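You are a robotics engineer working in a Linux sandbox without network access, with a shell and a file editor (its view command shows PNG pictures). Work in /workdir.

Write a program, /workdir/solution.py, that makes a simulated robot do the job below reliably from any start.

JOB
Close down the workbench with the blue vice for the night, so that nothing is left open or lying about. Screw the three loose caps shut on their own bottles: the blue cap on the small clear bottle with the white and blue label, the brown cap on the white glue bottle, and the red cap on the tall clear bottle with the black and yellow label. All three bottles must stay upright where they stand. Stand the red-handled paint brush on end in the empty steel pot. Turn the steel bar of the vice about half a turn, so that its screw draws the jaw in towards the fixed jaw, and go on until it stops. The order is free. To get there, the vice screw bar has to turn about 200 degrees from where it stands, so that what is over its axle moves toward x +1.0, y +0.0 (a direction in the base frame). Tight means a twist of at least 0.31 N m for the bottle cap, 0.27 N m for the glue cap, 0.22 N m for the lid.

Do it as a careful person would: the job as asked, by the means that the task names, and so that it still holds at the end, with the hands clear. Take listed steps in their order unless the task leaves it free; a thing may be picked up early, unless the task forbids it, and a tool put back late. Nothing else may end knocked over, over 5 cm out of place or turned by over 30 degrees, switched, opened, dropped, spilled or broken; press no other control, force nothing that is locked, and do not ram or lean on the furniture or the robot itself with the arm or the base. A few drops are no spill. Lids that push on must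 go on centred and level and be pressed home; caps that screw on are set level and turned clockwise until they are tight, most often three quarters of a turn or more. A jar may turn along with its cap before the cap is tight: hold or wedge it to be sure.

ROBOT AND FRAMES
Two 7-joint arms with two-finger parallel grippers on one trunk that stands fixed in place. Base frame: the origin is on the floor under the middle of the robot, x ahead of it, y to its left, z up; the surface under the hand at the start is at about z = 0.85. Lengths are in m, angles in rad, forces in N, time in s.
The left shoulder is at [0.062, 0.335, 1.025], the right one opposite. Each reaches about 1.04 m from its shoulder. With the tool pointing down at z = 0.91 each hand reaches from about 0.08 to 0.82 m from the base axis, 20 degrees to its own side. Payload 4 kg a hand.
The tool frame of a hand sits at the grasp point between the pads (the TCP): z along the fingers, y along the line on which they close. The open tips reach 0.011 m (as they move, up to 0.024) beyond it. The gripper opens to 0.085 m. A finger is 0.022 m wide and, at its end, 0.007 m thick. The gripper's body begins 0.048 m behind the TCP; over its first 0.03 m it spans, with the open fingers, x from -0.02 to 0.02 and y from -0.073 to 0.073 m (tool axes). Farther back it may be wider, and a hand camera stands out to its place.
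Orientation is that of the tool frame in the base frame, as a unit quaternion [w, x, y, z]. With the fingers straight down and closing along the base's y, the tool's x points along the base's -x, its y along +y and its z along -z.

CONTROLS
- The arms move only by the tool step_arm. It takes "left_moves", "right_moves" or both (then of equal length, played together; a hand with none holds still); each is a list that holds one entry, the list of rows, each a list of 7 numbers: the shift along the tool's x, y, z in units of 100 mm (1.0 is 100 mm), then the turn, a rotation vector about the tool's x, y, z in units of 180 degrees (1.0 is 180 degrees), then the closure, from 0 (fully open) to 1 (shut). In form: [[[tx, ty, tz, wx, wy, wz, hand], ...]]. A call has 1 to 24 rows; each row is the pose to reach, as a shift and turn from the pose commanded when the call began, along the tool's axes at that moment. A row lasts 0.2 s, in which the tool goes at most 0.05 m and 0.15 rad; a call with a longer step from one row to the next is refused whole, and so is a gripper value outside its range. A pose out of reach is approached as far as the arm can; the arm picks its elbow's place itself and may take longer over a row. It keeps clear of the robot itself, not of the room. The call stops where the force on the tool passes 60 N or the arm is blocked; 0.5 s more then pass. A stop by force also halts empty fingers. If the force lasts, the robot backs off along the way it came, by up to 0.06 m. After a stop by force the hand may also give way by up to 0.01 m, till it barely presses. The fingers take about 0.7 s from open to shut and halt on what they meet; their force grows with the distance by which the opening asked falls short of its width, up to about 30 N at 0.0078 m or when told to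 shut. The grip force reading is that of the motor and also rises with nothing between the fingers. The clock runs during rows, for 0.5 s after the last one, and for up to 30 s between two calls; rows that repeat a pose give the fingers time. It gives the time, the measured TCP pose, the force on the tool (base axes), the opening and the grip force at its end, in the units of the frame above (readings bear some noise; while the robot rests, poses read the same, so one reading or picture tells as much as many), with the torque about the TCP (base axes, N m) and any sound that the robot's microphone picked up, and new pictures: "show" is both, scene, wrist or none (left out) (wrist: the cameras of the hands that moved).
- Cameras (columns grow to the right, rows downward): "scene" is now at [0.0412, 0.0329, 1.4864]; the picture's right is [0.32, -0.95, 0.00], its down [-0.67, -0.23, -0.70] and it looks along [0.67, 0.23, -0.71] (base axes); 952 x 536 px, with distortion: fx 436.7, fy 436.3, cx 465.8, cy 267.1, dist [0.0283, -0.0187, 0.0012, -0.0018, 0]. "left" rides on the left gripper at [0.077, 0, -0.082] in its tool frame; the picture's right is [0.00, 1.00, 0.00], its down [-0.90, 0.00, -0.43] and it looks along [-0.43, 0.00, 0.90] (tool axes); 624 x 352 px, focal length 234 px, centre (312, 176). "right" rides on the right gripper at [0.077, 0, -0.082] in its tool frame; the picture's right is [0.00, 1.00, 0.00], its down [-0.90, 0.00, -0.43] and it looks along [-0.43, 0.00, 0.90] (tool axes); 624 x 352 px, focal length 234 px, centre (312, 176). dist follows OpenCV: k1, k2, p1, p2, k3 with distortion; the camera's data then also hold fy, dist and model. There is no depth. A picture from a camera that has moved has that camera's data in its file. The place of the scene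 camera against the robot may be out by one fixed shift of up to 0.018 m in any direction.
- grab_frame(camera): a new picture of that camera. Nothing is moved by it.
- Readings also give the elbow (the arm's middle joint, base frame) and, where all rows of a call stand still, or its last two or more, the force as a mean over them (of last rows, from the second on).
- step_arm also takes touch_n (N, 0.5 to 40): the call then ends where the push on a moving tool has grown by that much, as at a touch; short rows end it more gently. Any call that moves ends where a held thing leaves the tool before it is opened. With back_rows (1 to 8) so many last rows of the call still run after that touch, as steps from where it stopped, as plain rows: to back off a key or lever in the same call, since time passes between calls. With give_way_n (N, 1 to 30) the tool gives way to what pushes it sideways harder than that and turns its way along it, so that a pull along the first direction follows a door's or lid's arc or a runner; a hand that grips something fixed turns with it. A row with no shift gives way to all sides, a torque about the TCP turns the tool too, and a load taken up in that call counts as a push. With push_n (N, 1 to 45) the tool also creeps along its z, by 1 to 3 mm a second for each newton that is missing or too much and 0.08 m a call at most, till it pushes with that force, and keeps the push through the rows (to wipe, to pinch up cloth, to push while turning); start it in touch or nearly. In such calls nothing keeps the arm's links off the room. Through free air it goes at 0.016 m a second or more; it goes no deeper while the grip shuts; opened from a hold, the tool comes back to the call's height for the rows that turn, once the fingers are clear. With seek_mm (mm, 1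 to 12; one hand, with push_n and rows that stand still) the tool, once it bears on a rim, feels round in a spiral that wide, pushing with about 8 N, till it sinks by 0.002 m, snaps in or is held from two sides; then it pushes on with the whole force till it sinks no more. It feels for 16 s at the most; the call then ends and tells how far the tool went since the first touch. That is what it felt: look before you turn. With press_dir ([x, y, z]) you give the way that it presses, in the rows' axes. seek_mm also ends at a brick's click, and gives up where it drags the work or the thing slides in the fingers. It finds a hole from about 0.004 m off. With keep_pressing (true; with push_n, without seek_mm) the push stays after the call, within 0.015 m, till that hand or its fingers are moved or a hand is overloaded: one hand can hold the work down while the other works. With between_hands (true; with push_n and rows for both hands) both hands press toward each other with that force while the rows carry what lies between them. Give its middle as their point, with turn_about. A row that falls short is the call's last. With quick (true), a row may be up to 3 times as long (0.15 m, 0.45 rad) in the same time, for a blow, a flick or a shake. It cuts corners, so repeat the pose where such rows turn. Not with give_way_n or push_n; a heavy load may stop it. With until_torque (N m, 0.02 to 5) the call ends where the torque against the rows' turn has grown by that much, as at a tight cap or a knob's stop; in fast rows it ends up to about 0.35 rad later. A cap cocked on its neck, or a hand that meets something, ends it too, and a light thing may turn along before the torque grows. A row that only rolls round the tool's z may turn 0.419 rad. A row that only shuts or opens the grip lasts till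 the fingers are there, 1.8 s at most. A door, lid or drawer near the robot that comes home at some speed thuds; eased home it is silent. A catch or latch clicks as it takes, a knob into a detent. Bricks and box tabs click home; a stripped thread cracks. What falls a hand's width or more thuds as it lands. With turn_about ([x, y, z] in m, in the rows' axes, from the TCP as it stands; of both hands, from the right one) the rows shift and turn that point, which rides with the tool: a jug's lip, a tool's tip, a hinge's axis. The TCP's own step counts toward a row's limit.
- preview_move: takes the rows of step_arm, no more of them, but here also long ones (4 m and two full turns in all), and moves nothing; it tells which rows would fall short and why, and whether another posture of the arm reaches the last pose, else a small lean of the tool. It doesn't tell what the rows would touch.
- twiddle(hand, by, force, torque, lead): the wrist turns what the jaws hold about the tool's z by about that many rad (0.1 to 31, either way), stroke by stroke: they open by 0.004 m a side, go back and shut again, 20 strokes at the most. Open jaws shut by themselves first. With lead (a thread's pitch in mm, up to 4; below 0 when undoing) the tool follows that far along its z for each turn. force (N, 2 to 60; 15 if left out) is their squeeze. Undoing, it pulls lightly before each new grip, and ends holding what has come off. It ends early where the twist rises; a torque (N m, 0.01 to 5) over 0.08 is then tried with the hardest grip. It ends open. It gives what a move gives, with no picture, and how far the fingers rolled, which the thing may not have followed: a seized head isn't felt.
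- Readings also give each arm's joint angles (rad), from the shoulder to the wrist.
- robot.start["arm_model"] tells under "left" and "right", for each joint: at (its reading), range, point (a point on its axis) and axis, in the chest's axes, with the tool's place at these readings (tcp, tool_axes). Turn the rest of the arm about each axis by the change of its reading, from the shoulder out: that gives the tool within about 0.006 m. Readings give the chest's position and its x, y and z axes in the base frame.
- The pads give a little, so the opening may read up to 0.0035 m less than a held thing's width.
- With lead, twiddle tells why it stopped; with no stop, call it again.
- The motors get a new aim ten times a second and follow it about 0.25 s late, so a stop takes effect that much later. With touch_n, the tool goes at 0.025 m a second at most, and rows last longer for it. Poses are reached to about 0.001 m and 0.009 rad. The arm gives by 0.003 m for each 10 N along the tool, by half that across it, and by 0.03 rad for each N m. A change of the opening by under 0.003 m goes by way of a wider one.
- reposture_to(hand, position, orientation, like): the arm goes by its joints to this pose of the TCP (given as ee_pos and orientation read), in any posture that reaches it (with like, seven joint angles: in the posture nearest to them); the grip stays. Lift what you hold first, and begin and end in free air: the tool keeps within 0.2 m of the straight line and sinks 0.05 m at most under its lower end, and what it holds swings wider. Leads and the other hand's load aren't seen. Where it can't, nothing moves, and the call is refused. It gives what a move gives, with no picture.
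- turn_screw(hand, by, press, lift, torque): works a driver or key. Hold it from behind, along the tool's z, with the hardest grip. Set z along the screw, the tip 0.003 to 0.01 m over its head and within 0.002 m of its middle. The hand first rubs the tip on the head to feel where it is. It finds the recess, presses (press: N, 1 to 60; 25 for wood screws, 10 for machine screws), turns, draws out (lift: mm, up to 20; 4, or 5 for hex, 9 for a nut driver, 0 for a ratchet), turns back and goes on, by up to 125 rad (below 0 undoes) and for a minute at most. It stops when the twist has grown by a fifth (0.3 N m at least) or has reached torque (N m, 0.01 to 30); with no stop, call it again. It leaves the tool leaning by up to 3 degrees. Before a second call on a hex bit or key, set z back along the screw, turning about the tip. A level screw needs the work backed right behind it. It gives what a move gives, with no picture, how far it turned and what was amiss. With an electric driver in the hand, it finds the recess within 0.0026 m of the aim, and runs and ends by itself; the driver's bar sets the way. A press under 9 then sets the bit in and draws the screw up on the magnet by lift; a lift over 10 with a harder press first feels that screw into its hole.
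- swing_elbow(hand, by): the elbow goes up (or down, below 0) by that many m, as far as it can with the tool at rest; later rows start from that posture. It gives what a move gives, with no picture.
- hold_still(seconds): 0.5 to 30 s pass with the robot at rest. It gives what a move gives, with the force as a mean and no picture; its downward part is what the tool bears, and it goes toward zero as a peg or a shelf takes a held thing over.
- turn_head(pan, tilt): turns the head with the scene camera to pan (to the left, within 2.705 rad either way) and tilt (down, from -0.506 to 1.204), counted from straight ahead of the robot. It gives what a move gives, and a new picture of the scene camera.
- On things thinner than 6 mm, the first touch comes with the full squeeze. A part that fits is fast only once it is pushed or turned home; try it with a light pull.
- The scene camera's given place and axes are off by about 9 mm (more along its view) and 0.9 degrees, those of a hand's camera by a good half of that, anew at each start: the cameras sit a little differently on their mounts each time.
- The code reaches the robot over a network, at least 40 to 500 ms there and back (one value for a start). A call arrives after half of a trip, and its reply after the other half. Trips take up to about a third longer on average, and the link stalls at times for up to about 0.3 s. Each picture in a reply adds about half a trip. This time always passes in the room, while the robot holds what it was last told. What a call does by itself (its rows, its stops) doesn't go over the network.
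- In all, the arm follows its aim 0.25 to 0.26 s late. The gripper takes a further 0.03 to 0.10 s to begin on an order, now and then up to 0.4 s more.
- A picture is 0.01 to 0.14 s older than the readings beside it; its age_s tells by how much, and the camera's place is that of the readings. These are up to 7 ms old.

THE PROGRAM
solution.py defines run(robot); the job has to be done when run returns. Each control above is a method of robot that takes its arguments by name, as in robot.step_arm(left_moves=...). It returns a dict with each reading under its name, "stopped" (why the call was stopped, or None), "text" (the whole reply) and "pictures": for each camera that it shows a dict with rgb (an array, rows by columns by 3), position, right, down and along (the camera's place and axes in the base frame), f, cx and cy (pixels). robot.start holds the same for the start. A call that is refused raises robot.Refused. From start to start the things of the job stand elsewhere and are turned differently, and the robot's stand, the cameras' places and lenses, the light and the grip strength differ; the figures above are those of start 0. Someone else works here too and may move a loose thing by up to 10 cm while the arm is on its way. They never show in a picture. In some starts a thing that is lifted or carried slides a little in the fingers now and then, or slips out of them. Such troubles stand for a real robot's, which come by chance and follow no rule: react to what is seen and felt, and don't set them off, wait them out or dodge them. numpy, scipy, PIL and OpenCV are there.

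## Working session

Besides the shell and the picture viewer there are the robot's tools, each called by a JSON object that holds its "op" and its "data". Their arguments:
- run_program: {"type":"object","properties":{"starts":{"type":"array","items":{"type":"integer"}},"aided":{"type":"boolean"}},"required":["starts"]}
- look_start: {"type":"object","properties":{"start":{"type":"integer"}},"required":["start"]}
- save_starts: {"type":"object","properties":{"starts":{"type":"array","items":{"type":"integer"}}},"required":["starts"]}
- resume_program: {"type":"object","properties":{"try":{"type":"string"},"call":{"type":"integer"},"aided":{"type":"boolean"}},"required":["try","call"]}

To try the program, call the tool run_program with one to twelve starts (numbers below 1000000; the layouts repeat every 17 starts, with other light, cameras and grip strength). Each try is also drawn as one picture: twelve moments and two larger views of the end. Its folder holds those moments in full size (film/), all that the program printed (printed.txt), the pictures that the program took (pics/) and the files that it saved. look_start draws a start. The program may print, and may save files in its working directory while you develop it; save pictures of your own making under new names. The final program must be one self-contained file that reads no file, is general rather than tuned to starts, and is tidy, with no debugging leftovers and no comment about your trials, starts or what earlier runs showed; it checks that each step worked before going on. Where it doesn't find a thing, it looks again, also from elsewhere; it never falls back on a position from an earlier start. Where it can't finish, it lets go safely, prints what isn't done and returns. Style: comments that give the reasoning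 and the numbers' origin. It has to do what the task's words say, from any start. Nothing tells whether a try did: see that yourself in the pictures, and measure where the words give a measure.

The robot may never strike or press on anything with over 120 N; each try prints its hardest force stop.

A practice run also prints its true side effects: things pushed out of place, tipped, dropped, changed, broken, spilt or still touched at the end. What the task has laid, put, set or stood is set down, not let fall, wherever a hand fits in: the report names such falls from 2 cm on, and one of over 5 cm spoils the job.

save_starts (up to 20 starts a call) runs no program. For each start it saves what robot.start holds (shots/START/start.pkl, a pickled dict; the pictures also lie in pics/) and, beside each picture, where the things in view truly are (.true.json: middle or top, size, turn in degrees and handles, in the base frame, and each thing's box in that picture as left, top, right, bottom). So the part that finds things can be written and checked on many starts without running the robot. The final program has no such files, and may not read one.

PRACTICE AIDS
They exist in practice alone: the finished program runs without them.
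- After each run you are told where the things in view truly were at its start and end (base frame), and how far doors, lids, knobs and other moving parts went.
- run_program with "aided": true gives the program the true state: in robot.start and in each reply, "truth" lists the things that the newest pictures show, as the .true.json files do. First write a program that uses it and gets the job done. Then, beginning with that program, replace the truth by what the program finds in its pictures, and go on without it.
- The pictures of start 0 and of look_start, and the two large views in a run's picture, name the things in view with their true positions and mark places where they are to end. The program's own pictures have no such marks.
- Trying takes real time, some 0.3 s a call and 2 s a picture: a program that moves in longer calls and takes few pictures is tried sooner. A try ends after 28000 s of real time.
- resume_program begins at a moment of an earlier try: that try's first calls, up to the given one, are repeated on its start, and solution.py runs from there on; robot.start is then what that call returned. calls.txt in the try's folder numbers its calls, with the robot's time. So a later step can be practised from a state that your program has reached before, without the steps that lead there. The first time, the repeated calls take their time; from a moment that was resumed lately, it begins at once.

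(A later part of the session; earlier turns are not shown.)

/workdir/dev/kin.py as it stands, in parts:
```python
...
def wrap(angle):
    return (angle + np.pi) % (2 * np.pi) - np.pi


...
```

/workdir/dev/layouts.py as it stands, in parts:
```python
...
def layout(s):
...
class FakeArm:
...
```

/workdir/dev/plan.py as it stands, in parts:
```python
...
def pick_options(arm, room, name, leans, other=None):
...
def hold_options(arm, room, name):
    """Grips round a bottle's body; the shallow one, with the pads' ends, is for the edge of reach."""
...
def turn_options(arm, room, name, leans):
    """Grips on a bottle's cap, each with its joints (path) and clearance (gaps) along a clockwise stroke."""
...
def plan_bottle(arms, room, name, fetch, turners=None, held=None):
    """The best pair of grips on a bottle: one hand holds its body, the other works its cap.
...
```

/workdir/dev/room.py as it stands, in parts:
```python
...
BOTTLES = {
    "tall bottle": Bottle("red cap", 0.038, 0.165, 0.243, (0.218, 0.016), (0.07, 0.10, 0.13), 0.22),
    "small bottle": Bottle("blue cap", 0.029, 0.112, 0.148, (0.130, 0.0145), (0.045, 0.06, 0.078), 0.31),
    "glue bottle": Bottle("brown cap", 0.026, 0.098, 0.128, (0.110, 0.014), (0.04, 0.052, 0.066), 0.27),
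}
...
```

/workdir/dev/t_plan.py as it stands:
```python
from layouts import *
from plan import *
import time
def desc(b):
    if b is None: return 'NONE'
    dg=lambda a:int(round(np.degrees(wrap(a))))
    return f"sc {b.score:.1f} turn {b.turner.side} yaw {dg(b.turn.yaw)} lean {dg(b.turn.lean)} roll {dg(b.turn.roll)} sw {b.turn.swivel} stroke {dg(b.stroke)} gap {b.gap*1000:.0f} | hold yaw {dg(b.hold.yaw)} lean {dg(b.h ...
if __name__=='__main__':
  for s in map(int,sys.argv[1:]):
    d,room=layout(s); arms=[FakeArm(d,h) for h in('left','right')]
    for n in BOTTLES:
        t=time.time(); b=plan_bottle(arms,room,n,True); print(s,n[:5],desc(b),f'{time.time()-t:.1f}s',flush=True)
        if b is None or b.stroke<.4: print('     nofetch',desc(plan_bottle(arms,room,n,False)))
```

```bash
cd /workdir/dev; cat > t_dbg.py <<'E'
from t_plan import *
import plan
d,room=layout(15); arms=[FakeArm(d,h) for h in('left','right')]
b=BOTTLES['tall bottle']
for holds in ((0.07,.1,.13),(.145,),(.17,),(.19,)):
    BOTTLES['tall bottle']=b._replace(holds=holds)
    for a in arms:
        o=hold_options(a,room,'tall bottle'); print(holds,a.side,len(o),sorted({(int(np.degrees(wrap(y))),int(round(np.degrees(l))),int(r),int(g*1000)) for y,l,r,g in zip(o.yaw,o.lean,o.roll,o.gap)},key=lambda t:-t[3])[:5])
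    print(desc(plan_bottle(arms,room,'tall bottle',True))); print(desc(plan_bottle(arms,room,'tall bottle',False)))
for a in arms:
    o=turn_options(a,room,'tall bottle',np.radians([0,15,30,45,55,65,78,90])); print(a.side,len(o),sorted({(int(np.degrees(wrap(y))),int(round(np.degrees(l))),int(r),int((g>.004).sum())) for y,l,r,g in zip(o.yaw,o.lean,o.roll,o.gaps)},key=lambda t:-t[3])[:8])
d,room=layout(16); arms=[FakeArm(d,h) for h in('left','right')]
for a in arms:
    o=pick_options(a,room,'red cap',np.radians([0,15,30,45,55,65])); print(a.side,len(o),sorted({(int(np.degrees(wrap(y))),int(round(np.degrees(l))),int(r),int(g*1000)) for y,l,r,g in zip(o.yaw,o.lean,o.roll,o.gap)},key=lambda t:-t[3])[:12])
    o=turn_options(a,room,'tall bottle',np.radians([0,15,30,45,55,65,78,90])); print(a.side,len(o),sorted({(int(round(np.degrees(l))),int(r)) for y,l,r,g in zip(o.yaw,o.lean,o.roll,o.gaps)}))
E
python3 t_dbg.py
```

```text
(0.07, 0.1, 0.13) left 65 [(23, 65, 0, 13), (23, 65, 0, 11), (43, 55, 3, 11), (43, 55, 3, 8), (33, 65, 0, 6)]
(0.07, 0.1, 0.13) right 8 [(43, 65, 0, 4)]
NONE
NONE
(0.145,) left 126 [(33, 65, 0, 18), (43, 55, 3, 17), (33, 65, 0, 17), (43, 65, 0, 15), (43, 65, 0, 14)]
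(0.145,) right 32 [(43, 65, 0, 15), (43, 65, 0, 14), (43, 65, 3, 8), (43, 65, 3, 6)]
sc 2.8 turn left yaw 84 lean 30 roll -180 sw 0.0 stroke 40 gap 11 | hold yaw 44 lean 65 roll -180 h 0.145 in 0.016 sw 0.0 gap 7
sc 1.4 turn left yaw 84 lean 30 roll -180 sw 0.0 stroke 40 gap 11 | hold yaw 44 lean 65 roll -180 h 0.145 in 0.016 sw 0.0 gap 7
(0.17,) left 245 [(43, 55, 0, 28), (43, 65, 0, 27), (53, 55, 0, 26), (43, 55, 3, 24), (33, 76, 0, 24)]
(0.17,) right 112 [(43, 65, 0, 26), (33, 76, 0, 24), (43, 65, 0, 23), (43, 76, 0, 19), (33, 76, 0, 19)]
sc 2.5 turn left yaw 84 lean 30 roll -180 sw 0.0 stroke 40 gap 11 | hold yaw 44 lean 76 roll -180 h 0.17 in 0.016 sw 0.0 gap 4
sc 1.1 turn left yaw 84 lean 30 roll -180 sw 0.0 stroke 40 gap 11 | hold yaw 44 lean 76 roll -180 h 0.17 in 0.016 sw 0.0 gap 4
(0.19,) left 390 [(43, 55, 0, 28), (43, 65, 0, 28), (43, 55, 3, 28), (53, 65, 0, 27), (43, 65, 0, 27)]
(0.19,) right 166 [(43, 65, 0, 29), (53, 65, 0, 27), (43, 76, 0, 26), (33, 76, 0, 24), (43, 65, 0, 23)]
sc 2.8 turn left yaw 84 lean 30 roll -180 sw 0.0 stroke 40 gap 6 | hold yaw 44 lean 76 roll -180 h 0.19 in 0.016 sw 0.0 gap 13
sc 1.4 turn left yaw 84 lean 30 roll -180 sw 0.0 stroke 40 gap 6 | hold yaw 44 lean 76 roll -180 h 0.19 in 0.016 sw 0.0 gap 13
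left 460 [(93, 90, 0, 9), (93, 78, 0, 8), (83, 90, 0, 8), (93, 78, 3, 8), (93, 55, 0, 7), (93, 78, 0, 7), (93, 78, 3, 7), (83, 78, 3, 7)]
right 154 [(73, 78, 0, 5), (73, 90, 0, 5), (73, 78, 3, 5), (63, 78, 3, 4), (63, 78, 0, 4), (63, 90, 0, 4), (53, 78, 3, 3), (73, 90, 0, 3)]
left 18 [(10, 15, 3, 7), (-49, 30, 0, 4)]
left 675 [(45, 0), (45, 3), (55, 0), (55, 3), (65, 0), (65, 3), (78, 0), (78, 3), (90, 0), (90, 3)]
right 0 []
right 540 [(55, 0), (55, 3), (65, 0), (65, 3), (78, 0), (78, 3), (90, 0), (90, 3)]
```

```bash
cd /workdir; ls -la . dev runs; cat dev/kin.py
```

```text
.:
total 44
drwxr-xr-x  7 agent agent 4096 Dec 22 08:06 .
drwxr-xr-x 22 root  root  4096 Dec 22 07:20 ..
drwxr-xr-x  3 agent agent 4096 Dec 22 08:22 dev
drwxr-xr-x  2 agent agent 4096 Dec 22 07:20 pics
drwxr-xr-x  6 agent agent 4096 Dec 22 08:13 runs
drwxr-xr-x 19 agent agent 4096 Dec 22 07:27 shots
-rw-r--r--  1 agent agent 9365 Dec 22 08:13 solution.py
drwxr-xr-x  3 agent agent 4096 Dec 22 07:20 start0

dev:
total 1660
drwxr-xr-x 3 agent agent   4096 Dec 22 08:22 .
drwxr-xr-x 7 agent agent   4096 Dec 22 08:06 ..
-rw-r--r-- 1 agent agent   2945 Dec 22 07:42 base.py
-rw-r--r-- 1 agent agent   2895 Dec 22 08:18 cam.py
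-rw-r--r-- 1 agent agent   1404 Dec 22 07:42 e1.py
-rw-r--r-- 1 agent agent    754 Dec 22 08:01 e2.py
-rw-r--r-- 1 agent agent   2414 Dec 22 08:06 e3.py
-rw-r--r-- 1 agent agent    775 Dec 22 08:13 e4.py
-rw-r--r-- 1 agent agent   2144 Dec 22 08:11 g4.py
-rw-r--r-- 1 agent agent   5645 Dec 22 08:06 kin.py
-rw-r--r-- 1 agent agent   1688 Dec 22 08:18 layouts.py
-rw-r--r-- 1 agent agent    528 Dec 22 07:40 ls.py
-rw-r--r-- 1 agent agent 521309 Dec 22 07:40 m0.jpg
-rw-r--r-- 1 agent agent 507423 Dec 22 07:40 m1.jpg
-rw-r--r-- 1 agent agent 446714 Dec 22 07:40 m2.jpg
-rw-r--r-- 1 agent agent    638 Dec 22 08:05 mont.py
drwxr-xr-x 2 agent agent   4096 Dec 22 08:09 p4
-rw-r--r-- 1 agent agent  13454 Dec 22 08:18 plan.py
-rw-r--r-- 1 agent agent   9741 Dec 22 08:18 room.py
-rw-r--r-- 1 agent agent   3383 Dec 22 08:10 t_cal.py
-rw-r--r-- 1 agent agent   1370 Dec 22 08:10 t_cal2.py
-rw-r--r-- 1 agent agent   1372 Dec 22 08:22 t_dbg.py
-rw-r--r-- 1 agent agent    835 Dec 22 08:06 t_kin.py
-rw-r--r-- 1 agent agent    840 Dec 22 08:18 t_plan.py
-rw-r--r-- 1 agent agent 102496 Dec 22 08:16 v.jpg

runs:
total 24
drwxr-xr-x 6 agent agent 4096 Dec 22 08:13 .
drwxr-xr-x 7 agent agent 4096 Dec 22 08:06 ..
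drwxr-xr-x 4 agent agent 4096 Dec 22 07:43 002_start0
drwxr-xr-x 4 agent agent 4096 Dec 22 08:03 003_start0
drwxr-xr-x 4 agent agent 4096 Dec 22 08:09 004_start0
drwxr-xr-x 4 agent agent 4096 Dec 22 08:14 005_start0
import numpy as np
from scipy.spatial.transform import Rotation

X, Y, Z = np.eye(3)


def turn(vector):
    """Rotation matrix (or a stack of them) of a rotation vector."""
    vector = np.asarray(vector, float)
    flat = Rotation.from_rotvec(vector.reshape(-1, 3)).as_matrix()
    return flat.reshape(vector.shape[:-1] + (3, 3))


def rotvec(matrix):
    flat = Rotation.from_matrix(matrix.reshape(-1, 3, 3)).as_rotvec()
    return flat.reshape(matrix.shape[:-2] + (3,))


def about(axis, angle):
    return turn(np.multiply.outer(angle, axis))


def unit(v):
    return v / np.maximum(np.linalg.norm(v, axis=-1, keepdims=True), 1e-12)


def wrap(angle):
    return (angle + np.pi) % (2 * np.pi) - np.pi


def attitude(yaw, lean=0.0, roll=0.0):
    """Tool axes: lean 0 points down, lean pi/2 points level along yaw.

    With roll 0 the fingers close along a level line and the camera is on top.
    """
    return about(Z, yaw) @ about(Y, -np.asarray(lean, float)) @ np.diag([1.0, -1, -1]) @ about(Z, roll)


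class Chain:
    """Kinematics of one arm, on stacks of joint vectors."""

    def __init__(self, model, chest, chest_axes):
        axes = np.array(chest_axes, float).T
        self.at = np.array(model["at"])
        self.limit = np.array(model["range"])
        self.point = np.array(model["point"]) @ axes.T + chest
        self.axis = unit(np.array(model["axis"]) @ axes.T)
        self.tcp = axes @ model["tcp"] + chest
        self.tool = Rotation.from_matrix(axes @ np.array(model["tool_axes"]).T).as_matrix()
        self.skew = np.array([np.cross(np.eye(3), a) for a in self.axis])
        # With all joints at zero the arm stands straight up and its axes are z, y, z, y, z, y, z.
        _, tool, points, along = self.forward(np.zeros(7))
        self.sign = np.sign(along[:, 1] + along[:, 2])
        self.upright = tool
        self.shoulder = np.append(points[0, :2], points[1, 2])
        self.upper, self.fore = np.diff(points[[1, 3, 5], 2])
        self.hand = self.forward(np.zeros(7))[0][2] - points[5, 2]

    def forward(self, q):
        """TCP, tool axes, a point on each joint and each joint's axis."""
        d = (np.asarray(q) - self.at)[..., None, None]
        rot = np.broadcast_to(np.eye(3), d.shape[:-3] + (3, 3))
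        shift = np.zeros(d.shape[:-3] + (3,))
        points, axes = [], []
        for i, k in enumerate(self.skew):
            points.append(rot @ self.point[i] + shift)
            axes.append(rot @ self.axis[i])
            angle = d[..., i, :, :]
            rot = rot @ (np.eye(3) + np.sin(angle) * k + (1 - np.cos(angle)) * (k @ k))
            shift = points[-1] - rot @ self.point[i]
        return rot @ self.tcp + shift, rot @ self.tool, np.stack(points, -2), np.stack(axes, -2)

    def settle(self, q, p, rot, rounds=5):
        """Newton steps from q to the pose; also tells which poses were met."""
        q = np.array(q, float)
        for k in range(rounds + 1):
            tcp, tool, points, axes = self.forward(q)
            spin = 0.5 * np.cross(tool, rot, axis=-2).sum(-1)
            error = np.concatenate([p - tcp, 0.3 * spin], -1)
            if k == rounds:
                break
            jac = np.concatenate([np.cross(axes, tcp[..., None, :] - points), 0.3 * axes], -1)
            gram = np.swapaxes(jac, -1, -2) @ jac + 2e-5 * np.eye(6)
            step = (jac @ np.linalg.solve(gram, error[..., None]))[..., 0]
            step /= np.maximum(1, np.abs(step).max(-1, keepdims=True) / 0.3)
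            q = np.clip(q + step, self.limit[:, 0] + 0.02, self.limit[:, 1] - 0.02)
        facing = (tool * rot).sum((-1, -2)) > 2
        return q, (np.linalg.norm(error, axis=-1) < 7e-4) & facing

    def inverse(self, p, rot, swivel, flip=False):
        """Joints for a pose, with the elbow swung by swivel from the top.

        The arm is nearly a shoulder ball, an elbow and a wrist ball, which has a closed
        form; Newton steps then make up for the small offsets of the real joints.
        """
        swivel = np.asarray(swivel, float)
        reach = p - self.hand * rot[..., 2] - self.shoulder
        a, b = self.upper, self.fore
        length = np.clip(np.linalg.norm(reach, axis=-1), 0.2, a + b - 5e-4)[..., None]
        line = unit(reach)
        up = unit(Z - line * line[..., 2:])
        side = up * np.cos(swivel)[..., None] + np.cross(line, up) * np.sin(swivel)[..., None]
        along = (a * a - b * b + length ** 2) / (2 * length)
        elbow = line * along + side * np.sqrt(np.maximum(a * a - along ** 2, 0))
        q1 = np.arctan2(elbow[..., 1], elbow[..., 0])
        q2 = np.arccos(np.clip(elbow[..., 2] / a, -1, 1))
        # An elbow behind the shoulder is reached by leaning back, not by turning round.
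        back = np.abs(wrap(q1 - np.arctan2(line[..., 1], line[..., 0]))) > np.pi / 2
        q1, q2 = wrap(q1 + np.pi * back), np.where(back, -q2, q2)
        frame = about(Z, q1) @ about(Y, q2)
        fore = np.einsum("...ji,...j->...i", frame, unit(line * length - elbow))
        q3, q4 = np.arctan2(fore[..., 1], fore[..., 0]), np.arccos(np.clip(fore[..., 2], -1, 1))
        frame = frame @ about(Z, q3) @ about(Y, q4)
        wrist = np.swapaxes(frame, -1, -2) @ rot @ self.upright.T
        q5 = np.arctan2(wrist[..., 1, 2], wrist[..., 0, 2])
        q6 = np.arccos(np.clip(wrist[..., 2, 2], -1, 1))
        q7 = np.arctan2(wrist[..., 2, 1], -wrist[..., 2, 0])
        q5, q6, q7 = wrap(q5 + np.pi * flip), np.where(flip, -q6, q6), wrap(q7 + np.pi * flip)
        q = np.stack([q1, q2, q3, q4, q5, q6, q7], -1) * self.sign
        return self.settle(np.clip(q, self.limit[:, 0], self.limit[:, 1]), p, rot)
```

```bash
cd /workdir; cat dev/room.py; cat dev/plan.py
```

```text
from collections import namedtuple
from kin import *

# ------------------------------------------------------------------ what the things measure

BENCH_Z = 0.85
FULL_OPEN = 0.085

# Heights count from the bench. ring: height and radius of the coloured ring under the thread.
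# holds: heights at which the body is straight. tight: the twist that the job asks for.
Bottle = namedtuple("Bottle", "cap radius shoulder top ring holds tight")
BOTTLES = {
    "tall bottle": Bottle("red cap", 0.038, 0.165, 0.243, (0.218, 0.016), (0.07, 0.10, 0.13), 0.22),
    "small bottle": Bottle("blue cap", 0.029, 0.112, 0.148, (0.130, 0.0145), (0.045, 0.06, 0.078), 0.31),
    "glue bottle": Bottle("brown cap", 0.026, 0.098, 0.128, (0.110, 0.014), (0.04, 0.052, 0.066), 0.27),
}
# sink: how far the cap drops over the neck before its thread catches.
Cap = namedtuple("Cap", "radius height sink")
CAPS = {
    "red cap": Cap(0.0175, 0.022, 0.014),
    "blue cap": Cap(0.015, 0.016, 0.010),
    "brown cap": Cap(0.015, 0.016, 0.010),
}
POT_RADIUS, POT_HEIGHT = 0.030, 0.080
BRUSH_HALF = 0.077

# Everything round, as stacked cylinders (radius, top). A neck counts with its cap on.
OUTLINES = {"pot": [(POT_RADIUS, POT_HEIGHT)], "tin": [(0.055, 0.119)], "spray can": [(0.033, 0.202)]}
OUTLINES.update({name: [(cap.radius, cap.height)] for name, cap in CAPS.items()})
OUTLINES.update({name: [(b.radius, b.shoulder), (0.5 * b.radius + 0.011, 0.5 * (b.shoulder + b.ring[0])),
                        (CAPS[b.cap].radius, b.top + 0.007)] for name, b in BOTTLES.items()})

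# The vice is bolted to the bench, so it carries the frame of the fixed furniture: the origin lies
# on the bench's level under the middle of the bar, u runs along the bench, v along the screw
# towards the wall. Boxes are (u from, u to, v from, v to, z from, z to).
AXLE_Z, BAR_HALF = 0.046, 0.082
BENCH = (-0.13, 1.5, 0.071, 0.69, -0.85, 0.0)
VICE = [(-0.086, 0.086, 0.070, 0.199, 0.0, 0.016),  # foot
        (-0.078, 0.078, 0.160, 0.186, 0.0, 0.024),  # bolts
        (-0.039, 0.039, 0.072, 0.192, 0.0, 0.078),  # body
        (-0.039, 0.039, 0.072, 0.135, 0.0, 0.112),
        (-0.072, 0.072, 0.048, 0.104, 0.098, 0.126),  # jaws
        (-0.038, 0.038, 0.016, 0.072, 0.026, 0.085),  # slide
        (-0.038, 0.038, 0.030, 0.072, 0.085, 0.120)]
BAR = (-BAR_HALF, BAR_HALF, -0.016, 0.016, 0.0, 0.085)
SURROUNDINGS = [(-2.0, 2.0, 0.69, 2.0, -1.0, 2.0),  # wall
                (0.165, 2.0, 0.665, 2.0, 0.265, 0.70),  # tool board
                (0.29, 2.0, 0.61, 2.0, 0.42, 0.48),  # its hooks
                (0.1, 2.0, -2.0, -0.40, -1.0, 0.15)]  # the neighbouring bench
MAST = [(-0.04, 0.0, 0.05, 1.40), (0.0, 0.0, 2.0, 0.76)]  # the head's post, the robot's deck
HEAD = np.array([-0.01, 0.0, 1.48, 0.12])


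def tip_reach(width):
    """How far the finger tips stand beyond the TCP: they swing on links 57.5 mm long."""
    return np.sqrt(0.0575 ** 2 - (0.037 - (FULL_OPEN - width) / 2) ** 2) - 0.033


FINGER_BALLS = 16


def hand_balls(width, load=()):
    """The hand as balls (x, y, z, radius) in tool axes: fingers, then the rest, then the load."""
    half, tip = width / 2, tip_reach(width)
    knuckle, crank = tip - 0.047, -0.087 + 0.28 * (FULL_OPEN - width)
    finger = [(x, half + 0.004, tip - back, 0.006) for x in (-0.0055, 0.0055) for back in (0.0055, 0.017, 0.029)]
    finger += [(x, half + 0.009, knuckle, 0.012) for x in (-0.009, 0.009)]
    links = [(x, 0.5 * half + 0.011, 0.5 * knuckle - 0.039, 0.011) for x in (-0.01, 0.01)]
    links += [(0, half + 0.02, knuckle - 0.003, 0.014), (0, 0.06, crank, 0.016),
              (0, 0.5 * half + 0.04, 0.5 * (knuckle + crank), 0.015)]
    body = [(0, 0, -0.083, 0.026)] + [(0, 0, -z, 0.041) for z in (0.112, 0.15, 0.19, 0.23, 0.27)]
    body += [(0.081, y, -0.098, 0.025) for y in (-0.009, 0.009)] + [(0.05, 0, -0.115, 0.015)]
    body += [(0.066, y, -0.148, 0.026) for y in (-0.028, 0, 0.028)] + [(-0.035, y, -0.1, 0.026) for y in (-0.01, 0.01)]
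    mirror = np.array([1, -1, 1, 1])
    return np.vstack([finger, finger * mirror, links, links * mirror, body, np.reshape(load, (-1, 4))])


HAND_BALLS = len(hand_balls(0.0))


def carry(balls, p, rot):
    """Balls given in tool axes, at a pose or a stack of poses."""
    centres = p[..., None, :] + balls[:, :3] @ np.swapaxes(rot, -1, -2)
    return np.concatenate([centres, np.broadcast_to(balls[:, 3:], centres.shape[:-1] + (1,))], -1)


def arm_balls(chain, q, hand):
    """The hand's balls, then 7 for wrist and forearm, 9 for elbow and upper arm, 4 for the foot."""
    p, rot, points, axes = chain.forward(q)
    shoulder, elbow, wrist = points[..., 1, :], points[..., 3, :], points[..., 5, :]
    parts = [(wrist + s * axes[..., 5, :], 0.045) for s in (-0.024, 0.024)]
    parts += [(wrist + t * (elbow - wrist), r) for t, r in
              ((0.17, 0.048), (0.34, 0.046), (0.5, 0.05), (0.66, 0.052), (0.83, 0.055))]
    parts += [(elbow + s * axes[..., 3, :], 0.053) for s in (-0.028, 0.028)]
    parts += [(elbow + t * (shoulder - elbow), 0.055) for t in np.linspace(0.12, 0.88, 7)]
    parts += [(shoulder - drop * Z, 0.065) for drop in (0.0, 0.08, 0.16, 0.24)]
    links = np.stack([np.concatenate([c, np.full(c.shape[:-1] + (1,), r)], -1) for c, r in parts], -2)
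    return np.concatenate([carry(hand, p, rot), links], -2).astype(np.float32)


def between(balls, others):
    """Least gap between each set of balls in a stack and one other set."""
    a, b = balls[..., :3], others[:, :3]
    square = (a * a).sum(-1)[..., None] + (b * b).sum(-1) - 2 * a @ b.T
    return ((np.sqrt(np.maximum(square, 0)) - others[:, 3]).min(-1) - balls[..., 3]).min(-1)


def to_box(u, v, z, box):
    parts = [np.maximum(low - c, c - high) for c, low, high in zip((u, v, z), box[::2], box[1::2])]
    inside = np.minimum(np.maximum(np.maximum(parts[0], parts[1]), parts[2]), 0)
    return np.sqrt(sum(np.maximum(part, 0) ** 2 for part in parts)) + inside


def to_cylinder(x, y, z, cx, cy, radius, top):
    out, up = np.sqrt((x - cx) ** 2 + (y - cy) ** 2) - radius, z - top
    return np.sqrt(np.maximum(out, 0) ** 2 + np.maximum(up, 0) ** 2) + np.minimum(np.maximum(out, up), 0)


class Room:
    """Where the things were last seen, and how near a set of balls comes to them."""

    def __init__(self):
        self.at = {}  # name -> (x, y) of round things, (x, y, yaw) of the vice and the lying brush
        self.brush_in_pot = False

    def frame(self, name):
        x, y, yaw = self.at[name]
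        return np.array([x, y, BENCH_Z]), about(Z, yaw)

    def local(self, points, name="vice"):
        origin, axes = self.frame(name)
        return np.moveaxis(((points - origin) @ axes).astype(np.float32), -1, 0)

    def over_bench(self, points, inset=0.0):
        u, v, _ = self.local(points)
        return (u > BENCH[0] + inset) & (v > BENCH[2] + inset) & (v < BENCH[3] - inset)

    def distances(self, centres):
        """Yields each thing's name and its distance from every centre."""
        x, y, z = np.moveaxis(centres.astype(np.float32), -1, 0)
        for cylinder in MAST:
            yield "robot", to_cylinder(x, y, z, *cylinder)
        yield "robot", np.linalg.norm(centres - HEAD[:3].astype(np.float32), axis=-1) - HEAD[3]
        for name, place in self.at.items():
            outline = OUTLINES.get(name, [])
            if name == "pot" and self.brush_in_pot:
                outline = outline + [(0.06, 2 * BRUSH_HALF + 0.005)]  # it may lean any way
            for radius, top in outline:
                yield name, to_cylinder(x, y, z, float(place[0]), float(place[1]), radius, BENCH_Z + top)
        if "brush" in self.at:
            uvz = self.local(centres, "brush")
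            yield "brush", to_box(*uvz, (0.0, BRUSH_HALF, -0.018, 0.018, 0, 0.012))
            yield "brush", to_box(*uvz, (-BRUSH_HALF, 0.0, -0.01, 0.01, 0, 0.011))
        if "vice" not in self.at:
            yield "bench", z - (BENCH_Z + 0.26)  # nothing is known yet: stay over the tallest thing
            return
        uvz = self.local(centres)
        yield "bench", to_box(*uvz, BENCH)
        yield "bar", to_box(*uvz, BAR)
        for box in VICE + SURROUNDINGS:
            yield "fixed", to_box(*uvz, box)
        # Past the farthest thing of the job the bench holds small things, a cup of liquid among them.
        last = max(self.local(np.append(place[:2], 0))[0] for place in self.at.values())
        yield "clutter", to_box(*uvz, (max(float(last) + 0.06, 0.6), 2.0, BENCH[2], BENCH[3], 0.0, 0.075))

    def gap(self, balls, touch=(), loaded=0):
        """Least clearance of each set of balls; fingers and load may meet what touch names."""
        radius = balls[..., 3]
        least = np.full(radius.shape, np.inf, np.float32)
        # The rest of the hand comes close to what the fingers hold, but its place there is well known.
        allowance = np.full(radius.shape[-1], 0.006, np.float32)
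        allowance[:FINGER_BALLS] = allowance[HAND_BALLS:HAND_BALLS + loaded] = 1.0
        for name, distance in self.distances(balls[..., :3]):
            np.minimum(least, distance + allowance if name in touch else distance, out=least)
        return (least - radius).min(-1)

    def arm_gap(self, chain, q, hand, touch=(), other=None):
        balls = arm_balls(chain, q, hand)
        gap = self.gap(balls[..., :-4, :], touch, len(hand) - HAND_BALLS)
        own = np.linalg.norm(balls[..., :len(hand), None, :3] - balls[..., None, -11::2, :3], axis=-1)
        gap = np.minimum(gap, (own - balls[..., :len(hand), None, 3]).min((-1, -2)) - 0.075)
        # The controller keeps its own distance between the arms, so they get a centimetre more.
        return gap if other is None else np.minimum(gap, between(balls, other) - 0.01)
from scipy.sparse.csgraph import dijkstra
from room import *

# ------------------------------------------------------------------ planning

LEAST_GAP = 0.004  # of the ball model, which is itself a few mm fatter than the robot
GOOD_GAP = 0.025  # more than this is worth nothing extra
STROKE_STEP = np.radians(10)
CAP_PLAY = 0.018  # the fingers open this much wider than a cap
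PAD_INSET = 0.009  # a cap's axis crosses the pads this far behind their tips


class Options:
    """Candidates, as named arrays with one row each."""

    def __init__(self, **columns):
        self.__dict__.update(columns)

    def __len__(self):
        return len(next(iter(vars(self).values())))

    def __getitem__(self, rows):
        return Options(**{name: column[rows] for name, column in vars(self).items()})

    def times(self, **choices):
        """Every candidate combined with every choice."""
        out = self
        for name, values in choices.items():
            count = len(out) if vars(out) else 1
            out = out[np.repeat(np.arange(count), len(values))]
            setattr(out, name, np.tile(values, count))
        return out


def bearings(chain, xy, step=STROKE_STEP):
    """Headings all round, starting with the one from the shoulder, which reaches farthest."""
    offset = xy[:2] - chain.shoulder[:2]
    return np.arctan2(offset[1], offset[0]) + np.arange(0, 2 * np.pi - 1e-6, step)


def postures(chain, room, options, hand, touch=(), other=None):
    """Gives candidate poses (p, rot) the joints (q) that reach them and their clearance (gap)."""
    reach = np.linalg.norm(options.p - chain.hand * options.rot[:, :, 2] - chain.shoulder, axis=-1)
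    options = options[(reach < chain.upper + chain.fore + 0.002) & (reach > 0.24)]
    options = options[room.gap(carry(hand, options.p, options.rot), touch, len(hand) - HAND_BALLS) > LEAST_GAP]
    options = options.times(swivel=(0.0, -0.45, 0.45, -0.9, 0.9), flip=(False, True))
    options.q, met = chain.inverse(options.p, options.rot, options.swivel, options.flip)
    options = options[met & roomy(chain, options.q)]
    options.gap = room.arm_gap(chain, options.q, hand, touch, other)
    return options[options.gap > LEAST_GAP]


def roomy(chain, q):
    """Off the joints' ends, so that small corrections stay possible; the elbow may straighten."""
    margin = np.minimum(q - chain.limit[:, 0], chain.limit[:, 1] - q)
    return (margin > (0.15, 0.1, 0.15, 0.05, 0.15, 0.08, 0.15)).all(-1)


def follow(chain, q, p, rot):
    """Where a short straight move from q ends: step_arm also takes the least joint motion."""
    end, met = chain.settle(q, p, rot, rounds=4)
    return end, met & roomy(chain, end) & (np.abs(end - q).max(-1) < 0.6)


def extend(chain, room, options, poses, hand, touch=(), other=None, start=None):
    """Follows each candidate through more poses, drops those that fail, and sets their last joints."""
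    options.end, met = options.q if start is None else start, np.ones(len(options), bool)
    for p, rot in poses:
        options.end, ok = follow(chain, options.end, p, rot)
        options.gap = np.minimum(options.gap, room.arm_gap(chain, options.end, hand, touch, other))
        met &= ok
    return options[met & (options.gap > LEAST_GAP)]


def travel(a, b):
    """Seconds for a joint move: 1.1 s and 3 s for each rad of the joint that turns most."""
    return 1.1 + 3.0 * np.abs(a - b).max(-1)


def merit(options, now):
    """Clearance first; then a high elbow and a short way there."""
    return 100 * np.minimum(options.gap, GOOD_GAP) - 0.25 * np.abs(options.swivel) - 0.04 * travel(options.q, now)


def cap_grip_height(lean):
    """Height over a cap's rim of the pads' centre line, with their lowest corner 2 mm over that rim."""
    return 0.002 + 0.011 * np.sin(lean) + PAD_INSET * np.cos(lean)


def cap_pose(cap, xy, rim_z, rot, lean):
    """TCP position for gripping a cap whose rim lies at rim_z."""
    point = np.append(xy[:2], rim_z) + np.multiply.outer(cap_grip_height(lean), Z)
    return point - rot[..., 2] * (tip_reach(2 * cap.radius) - PAD_INSET)


def backed(p, rot, share=1.0):
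    """Towards the pose from which the hand's camera sees, past the finger tips, what they will reach."""
    return p + share * (0.025 * Z - 0.06 * rot[..., 2]), rot


def pick_options(arm, room, name, leans, other=None):
    cap, xy = CAPS[name], room.at[name]
    options = Options().times(yaw=bearings(arm.chain, xy, 1.5 * STROKE_STEP), lean=leans, roll=(0.0, np.pi))
    options = options[(options.lean > 0) | (options.roll == 0)]
    options.rot = attitude(options.yaw, options.lean, options.roll)
    options.p = cap_pose(cap, xy, BENCH_Z, options.rot, options.lean)
    hand, touch = hand_balls(2 * cap.radius + CAP_PLAY), (name, "bench")
    options = postures(arm.chain, room, options, hand, touch, other)
    way = [backed(options.p, options.rot, share) for share in (0.33, 0.67, 1.0)]
    return extend(arm.chain, room, options, way, hand, touch, other)


def hold_pose(bottle, xy, rot, height, inset):
    point = np.append(xy[:2], BENCH_Z) + np.multiply.outer(height, Z)
    return point - rot[..., 2] * np.asarray(tip_reach(2 * bottle.radius) - inset)[..., None]


def hold_options(arm, room, name):
    """Grips round a bottle's body; the shallow one, with the pads' ends, is for the edge of reach."""
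    bottle, xy = BOTTLES[name], room.at[name]
    options = Options().times(yaw=bearings(arm.chain, xy), lean=np.radians([55, 65, 76, 87]), roll=(0.0, np.pi),
                              height=bottle.holds, inset=(0.016, 0.007))
    options.rot = attitude(options.yaw, options.lean, options.roll)
    options.p = hold_pose(bottle, xy, options.rot, options.height, options.inset)
    hand = hand_balls(FULL_OPEN)
    options = postures(arm.chain, room, options, hand, (name,))
    options.merit = merit(options, arm.q) - 0.4 * (options.inset < 0.01)
    options = options[np.argsort(-options.merit)[:1500]]
    back = (0.01, 0.035, 0.06, bottle.radius + 0.05)
    way = [(options.p - d * options.rot[:, :, 2], options.rot) for d in back]
    options = extend(arm.chain, room, options, way, hand, (name,))
    options.merit = merit(options, arm.q) - 0.4 * (options.inset < 0.01)
    return options[np.argsort(-options.merit)]


def turn_options(arm, room, name, leans):
    """Grips on a bottle's cap, each with its joints (path) and clearance (gaps) along a clockwise stroke."""
    bottle, xy = BOTTLES[name], room.at[name]
    cap = CAPS[bottle.cap]
    rim = BENCH_Z + bottle.top - cap.sink
    options = Options().times(yaw=bearings(arm.chain, xy), lean=leans, roll=(0.0, np.pi))
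    options = options[(options.lean > 0) | (options.roll == 0)]
    options.rot = attitude(options.yaw, options.lean, options.roll)
    options.p = cap_pose(cap, xy, rim, options.rot, options.lean)
    hand = hand_balls(2 * cap.radius + CAP_PLAY)
    options = postures(arm.chain, room, options, hand, (name,))
    over = options.p + (cap.sink + 0.005) * Z
    way = [(over, options.rot)] + [backed(over, options.rot, share) for share in (0.5, 1.0)]
    options = extend(arm.chain, room, options, way, hand, (name,))
    path, gaps = [options.q], [options.gap]
    for k in range(1, 11):
        rot = attitude(options.yaw - k * STROKE_STEP, options.lean, options.roll)
        q, ok = follow(arm.chain, path[-1], cap_pose(cap, xy, rim, rot, options.lean), rot)
        ok &= (q[:, 3] > 0.25) & (np.abs(q - path[-1]).max(-1) < 0.45)  # not near a singular posture
        gaps.append(np.minimum(gaps[-1], np.where(ok, room.arm_gap(arm.chain, q, hand, (name,)), -1)))
        path.append(q)
    options.path, options.gaps = np.stack(path, 1), np.stack(gaps, 1)
    return options


# Worth of a stroke of 0, 10, ... 100 degrees: a cap needs about 270 in all.
STROKE_WORTH = np.array([-4.0, -2.0, -0.9, -0.2, 0.3, 0.65, 0.9, 1.05, 1.15, 1.22, 1.27])


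def plan_bottle(arms, room, name, fetch, turners=None, held=None):
    """The best pair of grips on a bottle: one hand holds its body, the other works its cap.

    With fetch the cap must also be picked off the bench at the same lean. held is the (lean, roll)
    of a cap that is in the hand already.
    """
    bottle = BOTTLES[name]
    hand = hand_balls(2 * CAPS[bottle.cap].radius + CAP_PLAY)
    leans = np.radians([0, 15, 30, 45, 55, 65] + [78, 90] * (not fetch)) if held is None else held[:1]
    best = None
    for turner in turners or arms:
        holder = arms[arms[0] is turner]
        turns = turn_options(turner, room, name, leans)
        if held is not None:
            turns = turns[turns.roll == held[1]]
        turns.worth = -0.5 * turns.lean - 0.25 * np.abs(turns.swivel) - 0.02 * travel(turns.q, turner.q)
        if fetch and len(turns):
            picks = pick_options(turner, room, bottle.cap, np.unique(turns.lean))
            kinds = [(turns.lean == lean) & (turns.roll == roll) for lean in leans for roll in (0.0, np.pi)]
            for kind in filter(np.any, kinds):
                fitting = picks[(picks.lean == turns.lean[kind][0]) & (picks.roll == turns.roll[kind][0])]
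                if len(fitting):
                    ease = 100 * np.minimum(fitting.gap, 0.015) - 0.04 * travel(turns.q[kind][:, None], fitting.q)
                    turns.worth[kind] += ease.max(1)
                else:
                    turns.worth[kind] = -np.inf
            turns = turns[np.isfinite(turns.worth)]
        if not len(turns):
            continue
        alone = (100 * np.minimum(turns.gaps, GOOD_GAP) + STROKE_WORTH).max(1) + turns.worth
        turns = turns[np.argsort(-alone)[:160]]
        balls = arm_balls(turner.chain, np.concatenate([turns.end[:, None], turns.path], 1), hand)
        holds = hold_options(holder, room, name)
        # One posture for each pose is enough, or the list would be the same few poses over again.
        _, first = np.unique(np.column_stack([holds.yaw, holds.lean, holds.roll, holds.height]), axis=0,
                             return_index=True)
        holds = holds[np.sort(first)]
        for k in np.unique(np.concatenate([np.arange(len(holds))[:15], np.arange(len(holds))[::len(holds) // 45 + 1]])):
            hold = holds[k]
            apart = between(balls, arm_balls(holder.chain, hold.q, hand_balls(FULL_OPEN))) - 0.006
            gaps = np.minimum(turns.gaps, np.minimum.accumulate(apart, 1)[:, 1:])
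            score = 100 * np.minimum(gaps, GOOD_GAP) + STROKE_WORTH + turns.worth[:, None] + hold.merit
            score[gaps <= LEAST_GAP] = -np.inf
            row, steps = np.unravel_index(score.argmax(), score.shape)
            if np.isfinite(score[row, steps]) and (best is None or score[row, steps] > best.score):
                best = Options(score=score[row, steps], holder=holder, hold=hold, turner=turner, turn=turns[row],
                               stroke=steps * STROKE_STEP, gap=gaps[row, steps])
    return best


def plan_way(chain, room, start, goal, hand, other, seed=0):
    """Joint vectors from start to goal, joined by straight joint moves that touch nothing.

    A lazy road map: the shortest way is looked up first and only its legs are tested.
    """
    rng = np.random.default_rng(seed)
    ends = np.array([start, goal])
    p, rot = chain.forward(ends)[:2]
    lifted, q = [], ends
    for rise in np.arange(0.04, 0.33, 0.04):
        q = chain.settle(q, p + rise * Z, rot, rounds=3)[0]
        lifted.append(q)
    lifted = np.array(lifted)
    share = rng.uniform(0, 1, (500, 1))
    mixed = lifted[rng.integers(0, 8, 500), 0] * share + lifted[rng.integers(0, 8, 500), 1] * (1 - share)
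    mixed += rng.normal(0, 1, mixed.shape) * rng.uniform(0, 0.7, (500, 1))
    nodes = np.vstack([lifted.reshape(-1, 7), mixed])
    nodes = nodes[roomy(chain, nodes)]
    node_gap = room.arm_gap(chain, nodes, hand, other=other)
    end_gap = room.arm_gap(chain, ends, hand, other=other)

    def clear(q, want, keep_over_bench):
        # Near its ends a way cannot be clearer than they are.
        away = np.abs(q[:, None] - ends).max(-1)
        need = np.minimum(want, (end_gap - 0.003 + 0.05 * away).min(-1))
        ok = room.arm_gap(chain, q, hand, other=other) > need
        if keep_over_bench:
            ok &= room.over_bench(chain.forward(q)[0], 0.02) | (away.min(-1) < 0.3)
        return ok.all()

    # A load is carried over the bench if it can be, so that it would not fall to the floor.
    demands = [(0.03, True), (0.018, True)] * (len(hand) > HAND_BALLS) + [(0.03, False), (0.018, False), (0.008, False)]
    for want, keep_over_bench in demands:
        points = np.vstack([ends, nodes[node_gap > want][:220]])
        cost = travel(points[:, None], points) + 0.2 * np.linalg.norm(points[:, None] - points, axis=-1)
        passed = set()
        for _ in range(500):
            total, before = dijkstra(cost, indices=1, return_predecessors=True)
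            if not np.isfinite(total[0]):
                break
            way = [0]
            while way[-1] != 1:
                way.append(before[way[-1]])
            for a, b in zip(way, way[1:]):
                count = int(np.abs(points[a] - points[b]).max() / 0.03) + 2
                if (a, b) not in passed and not clear(np.linspace(points[a], points[b], count), want, keep_over_bench):
                    cost[a, b] = cost[b, a] = np.inf
                    break
                passed.add((a, b))
            else:
                return points[way[1:]]
    return None
```

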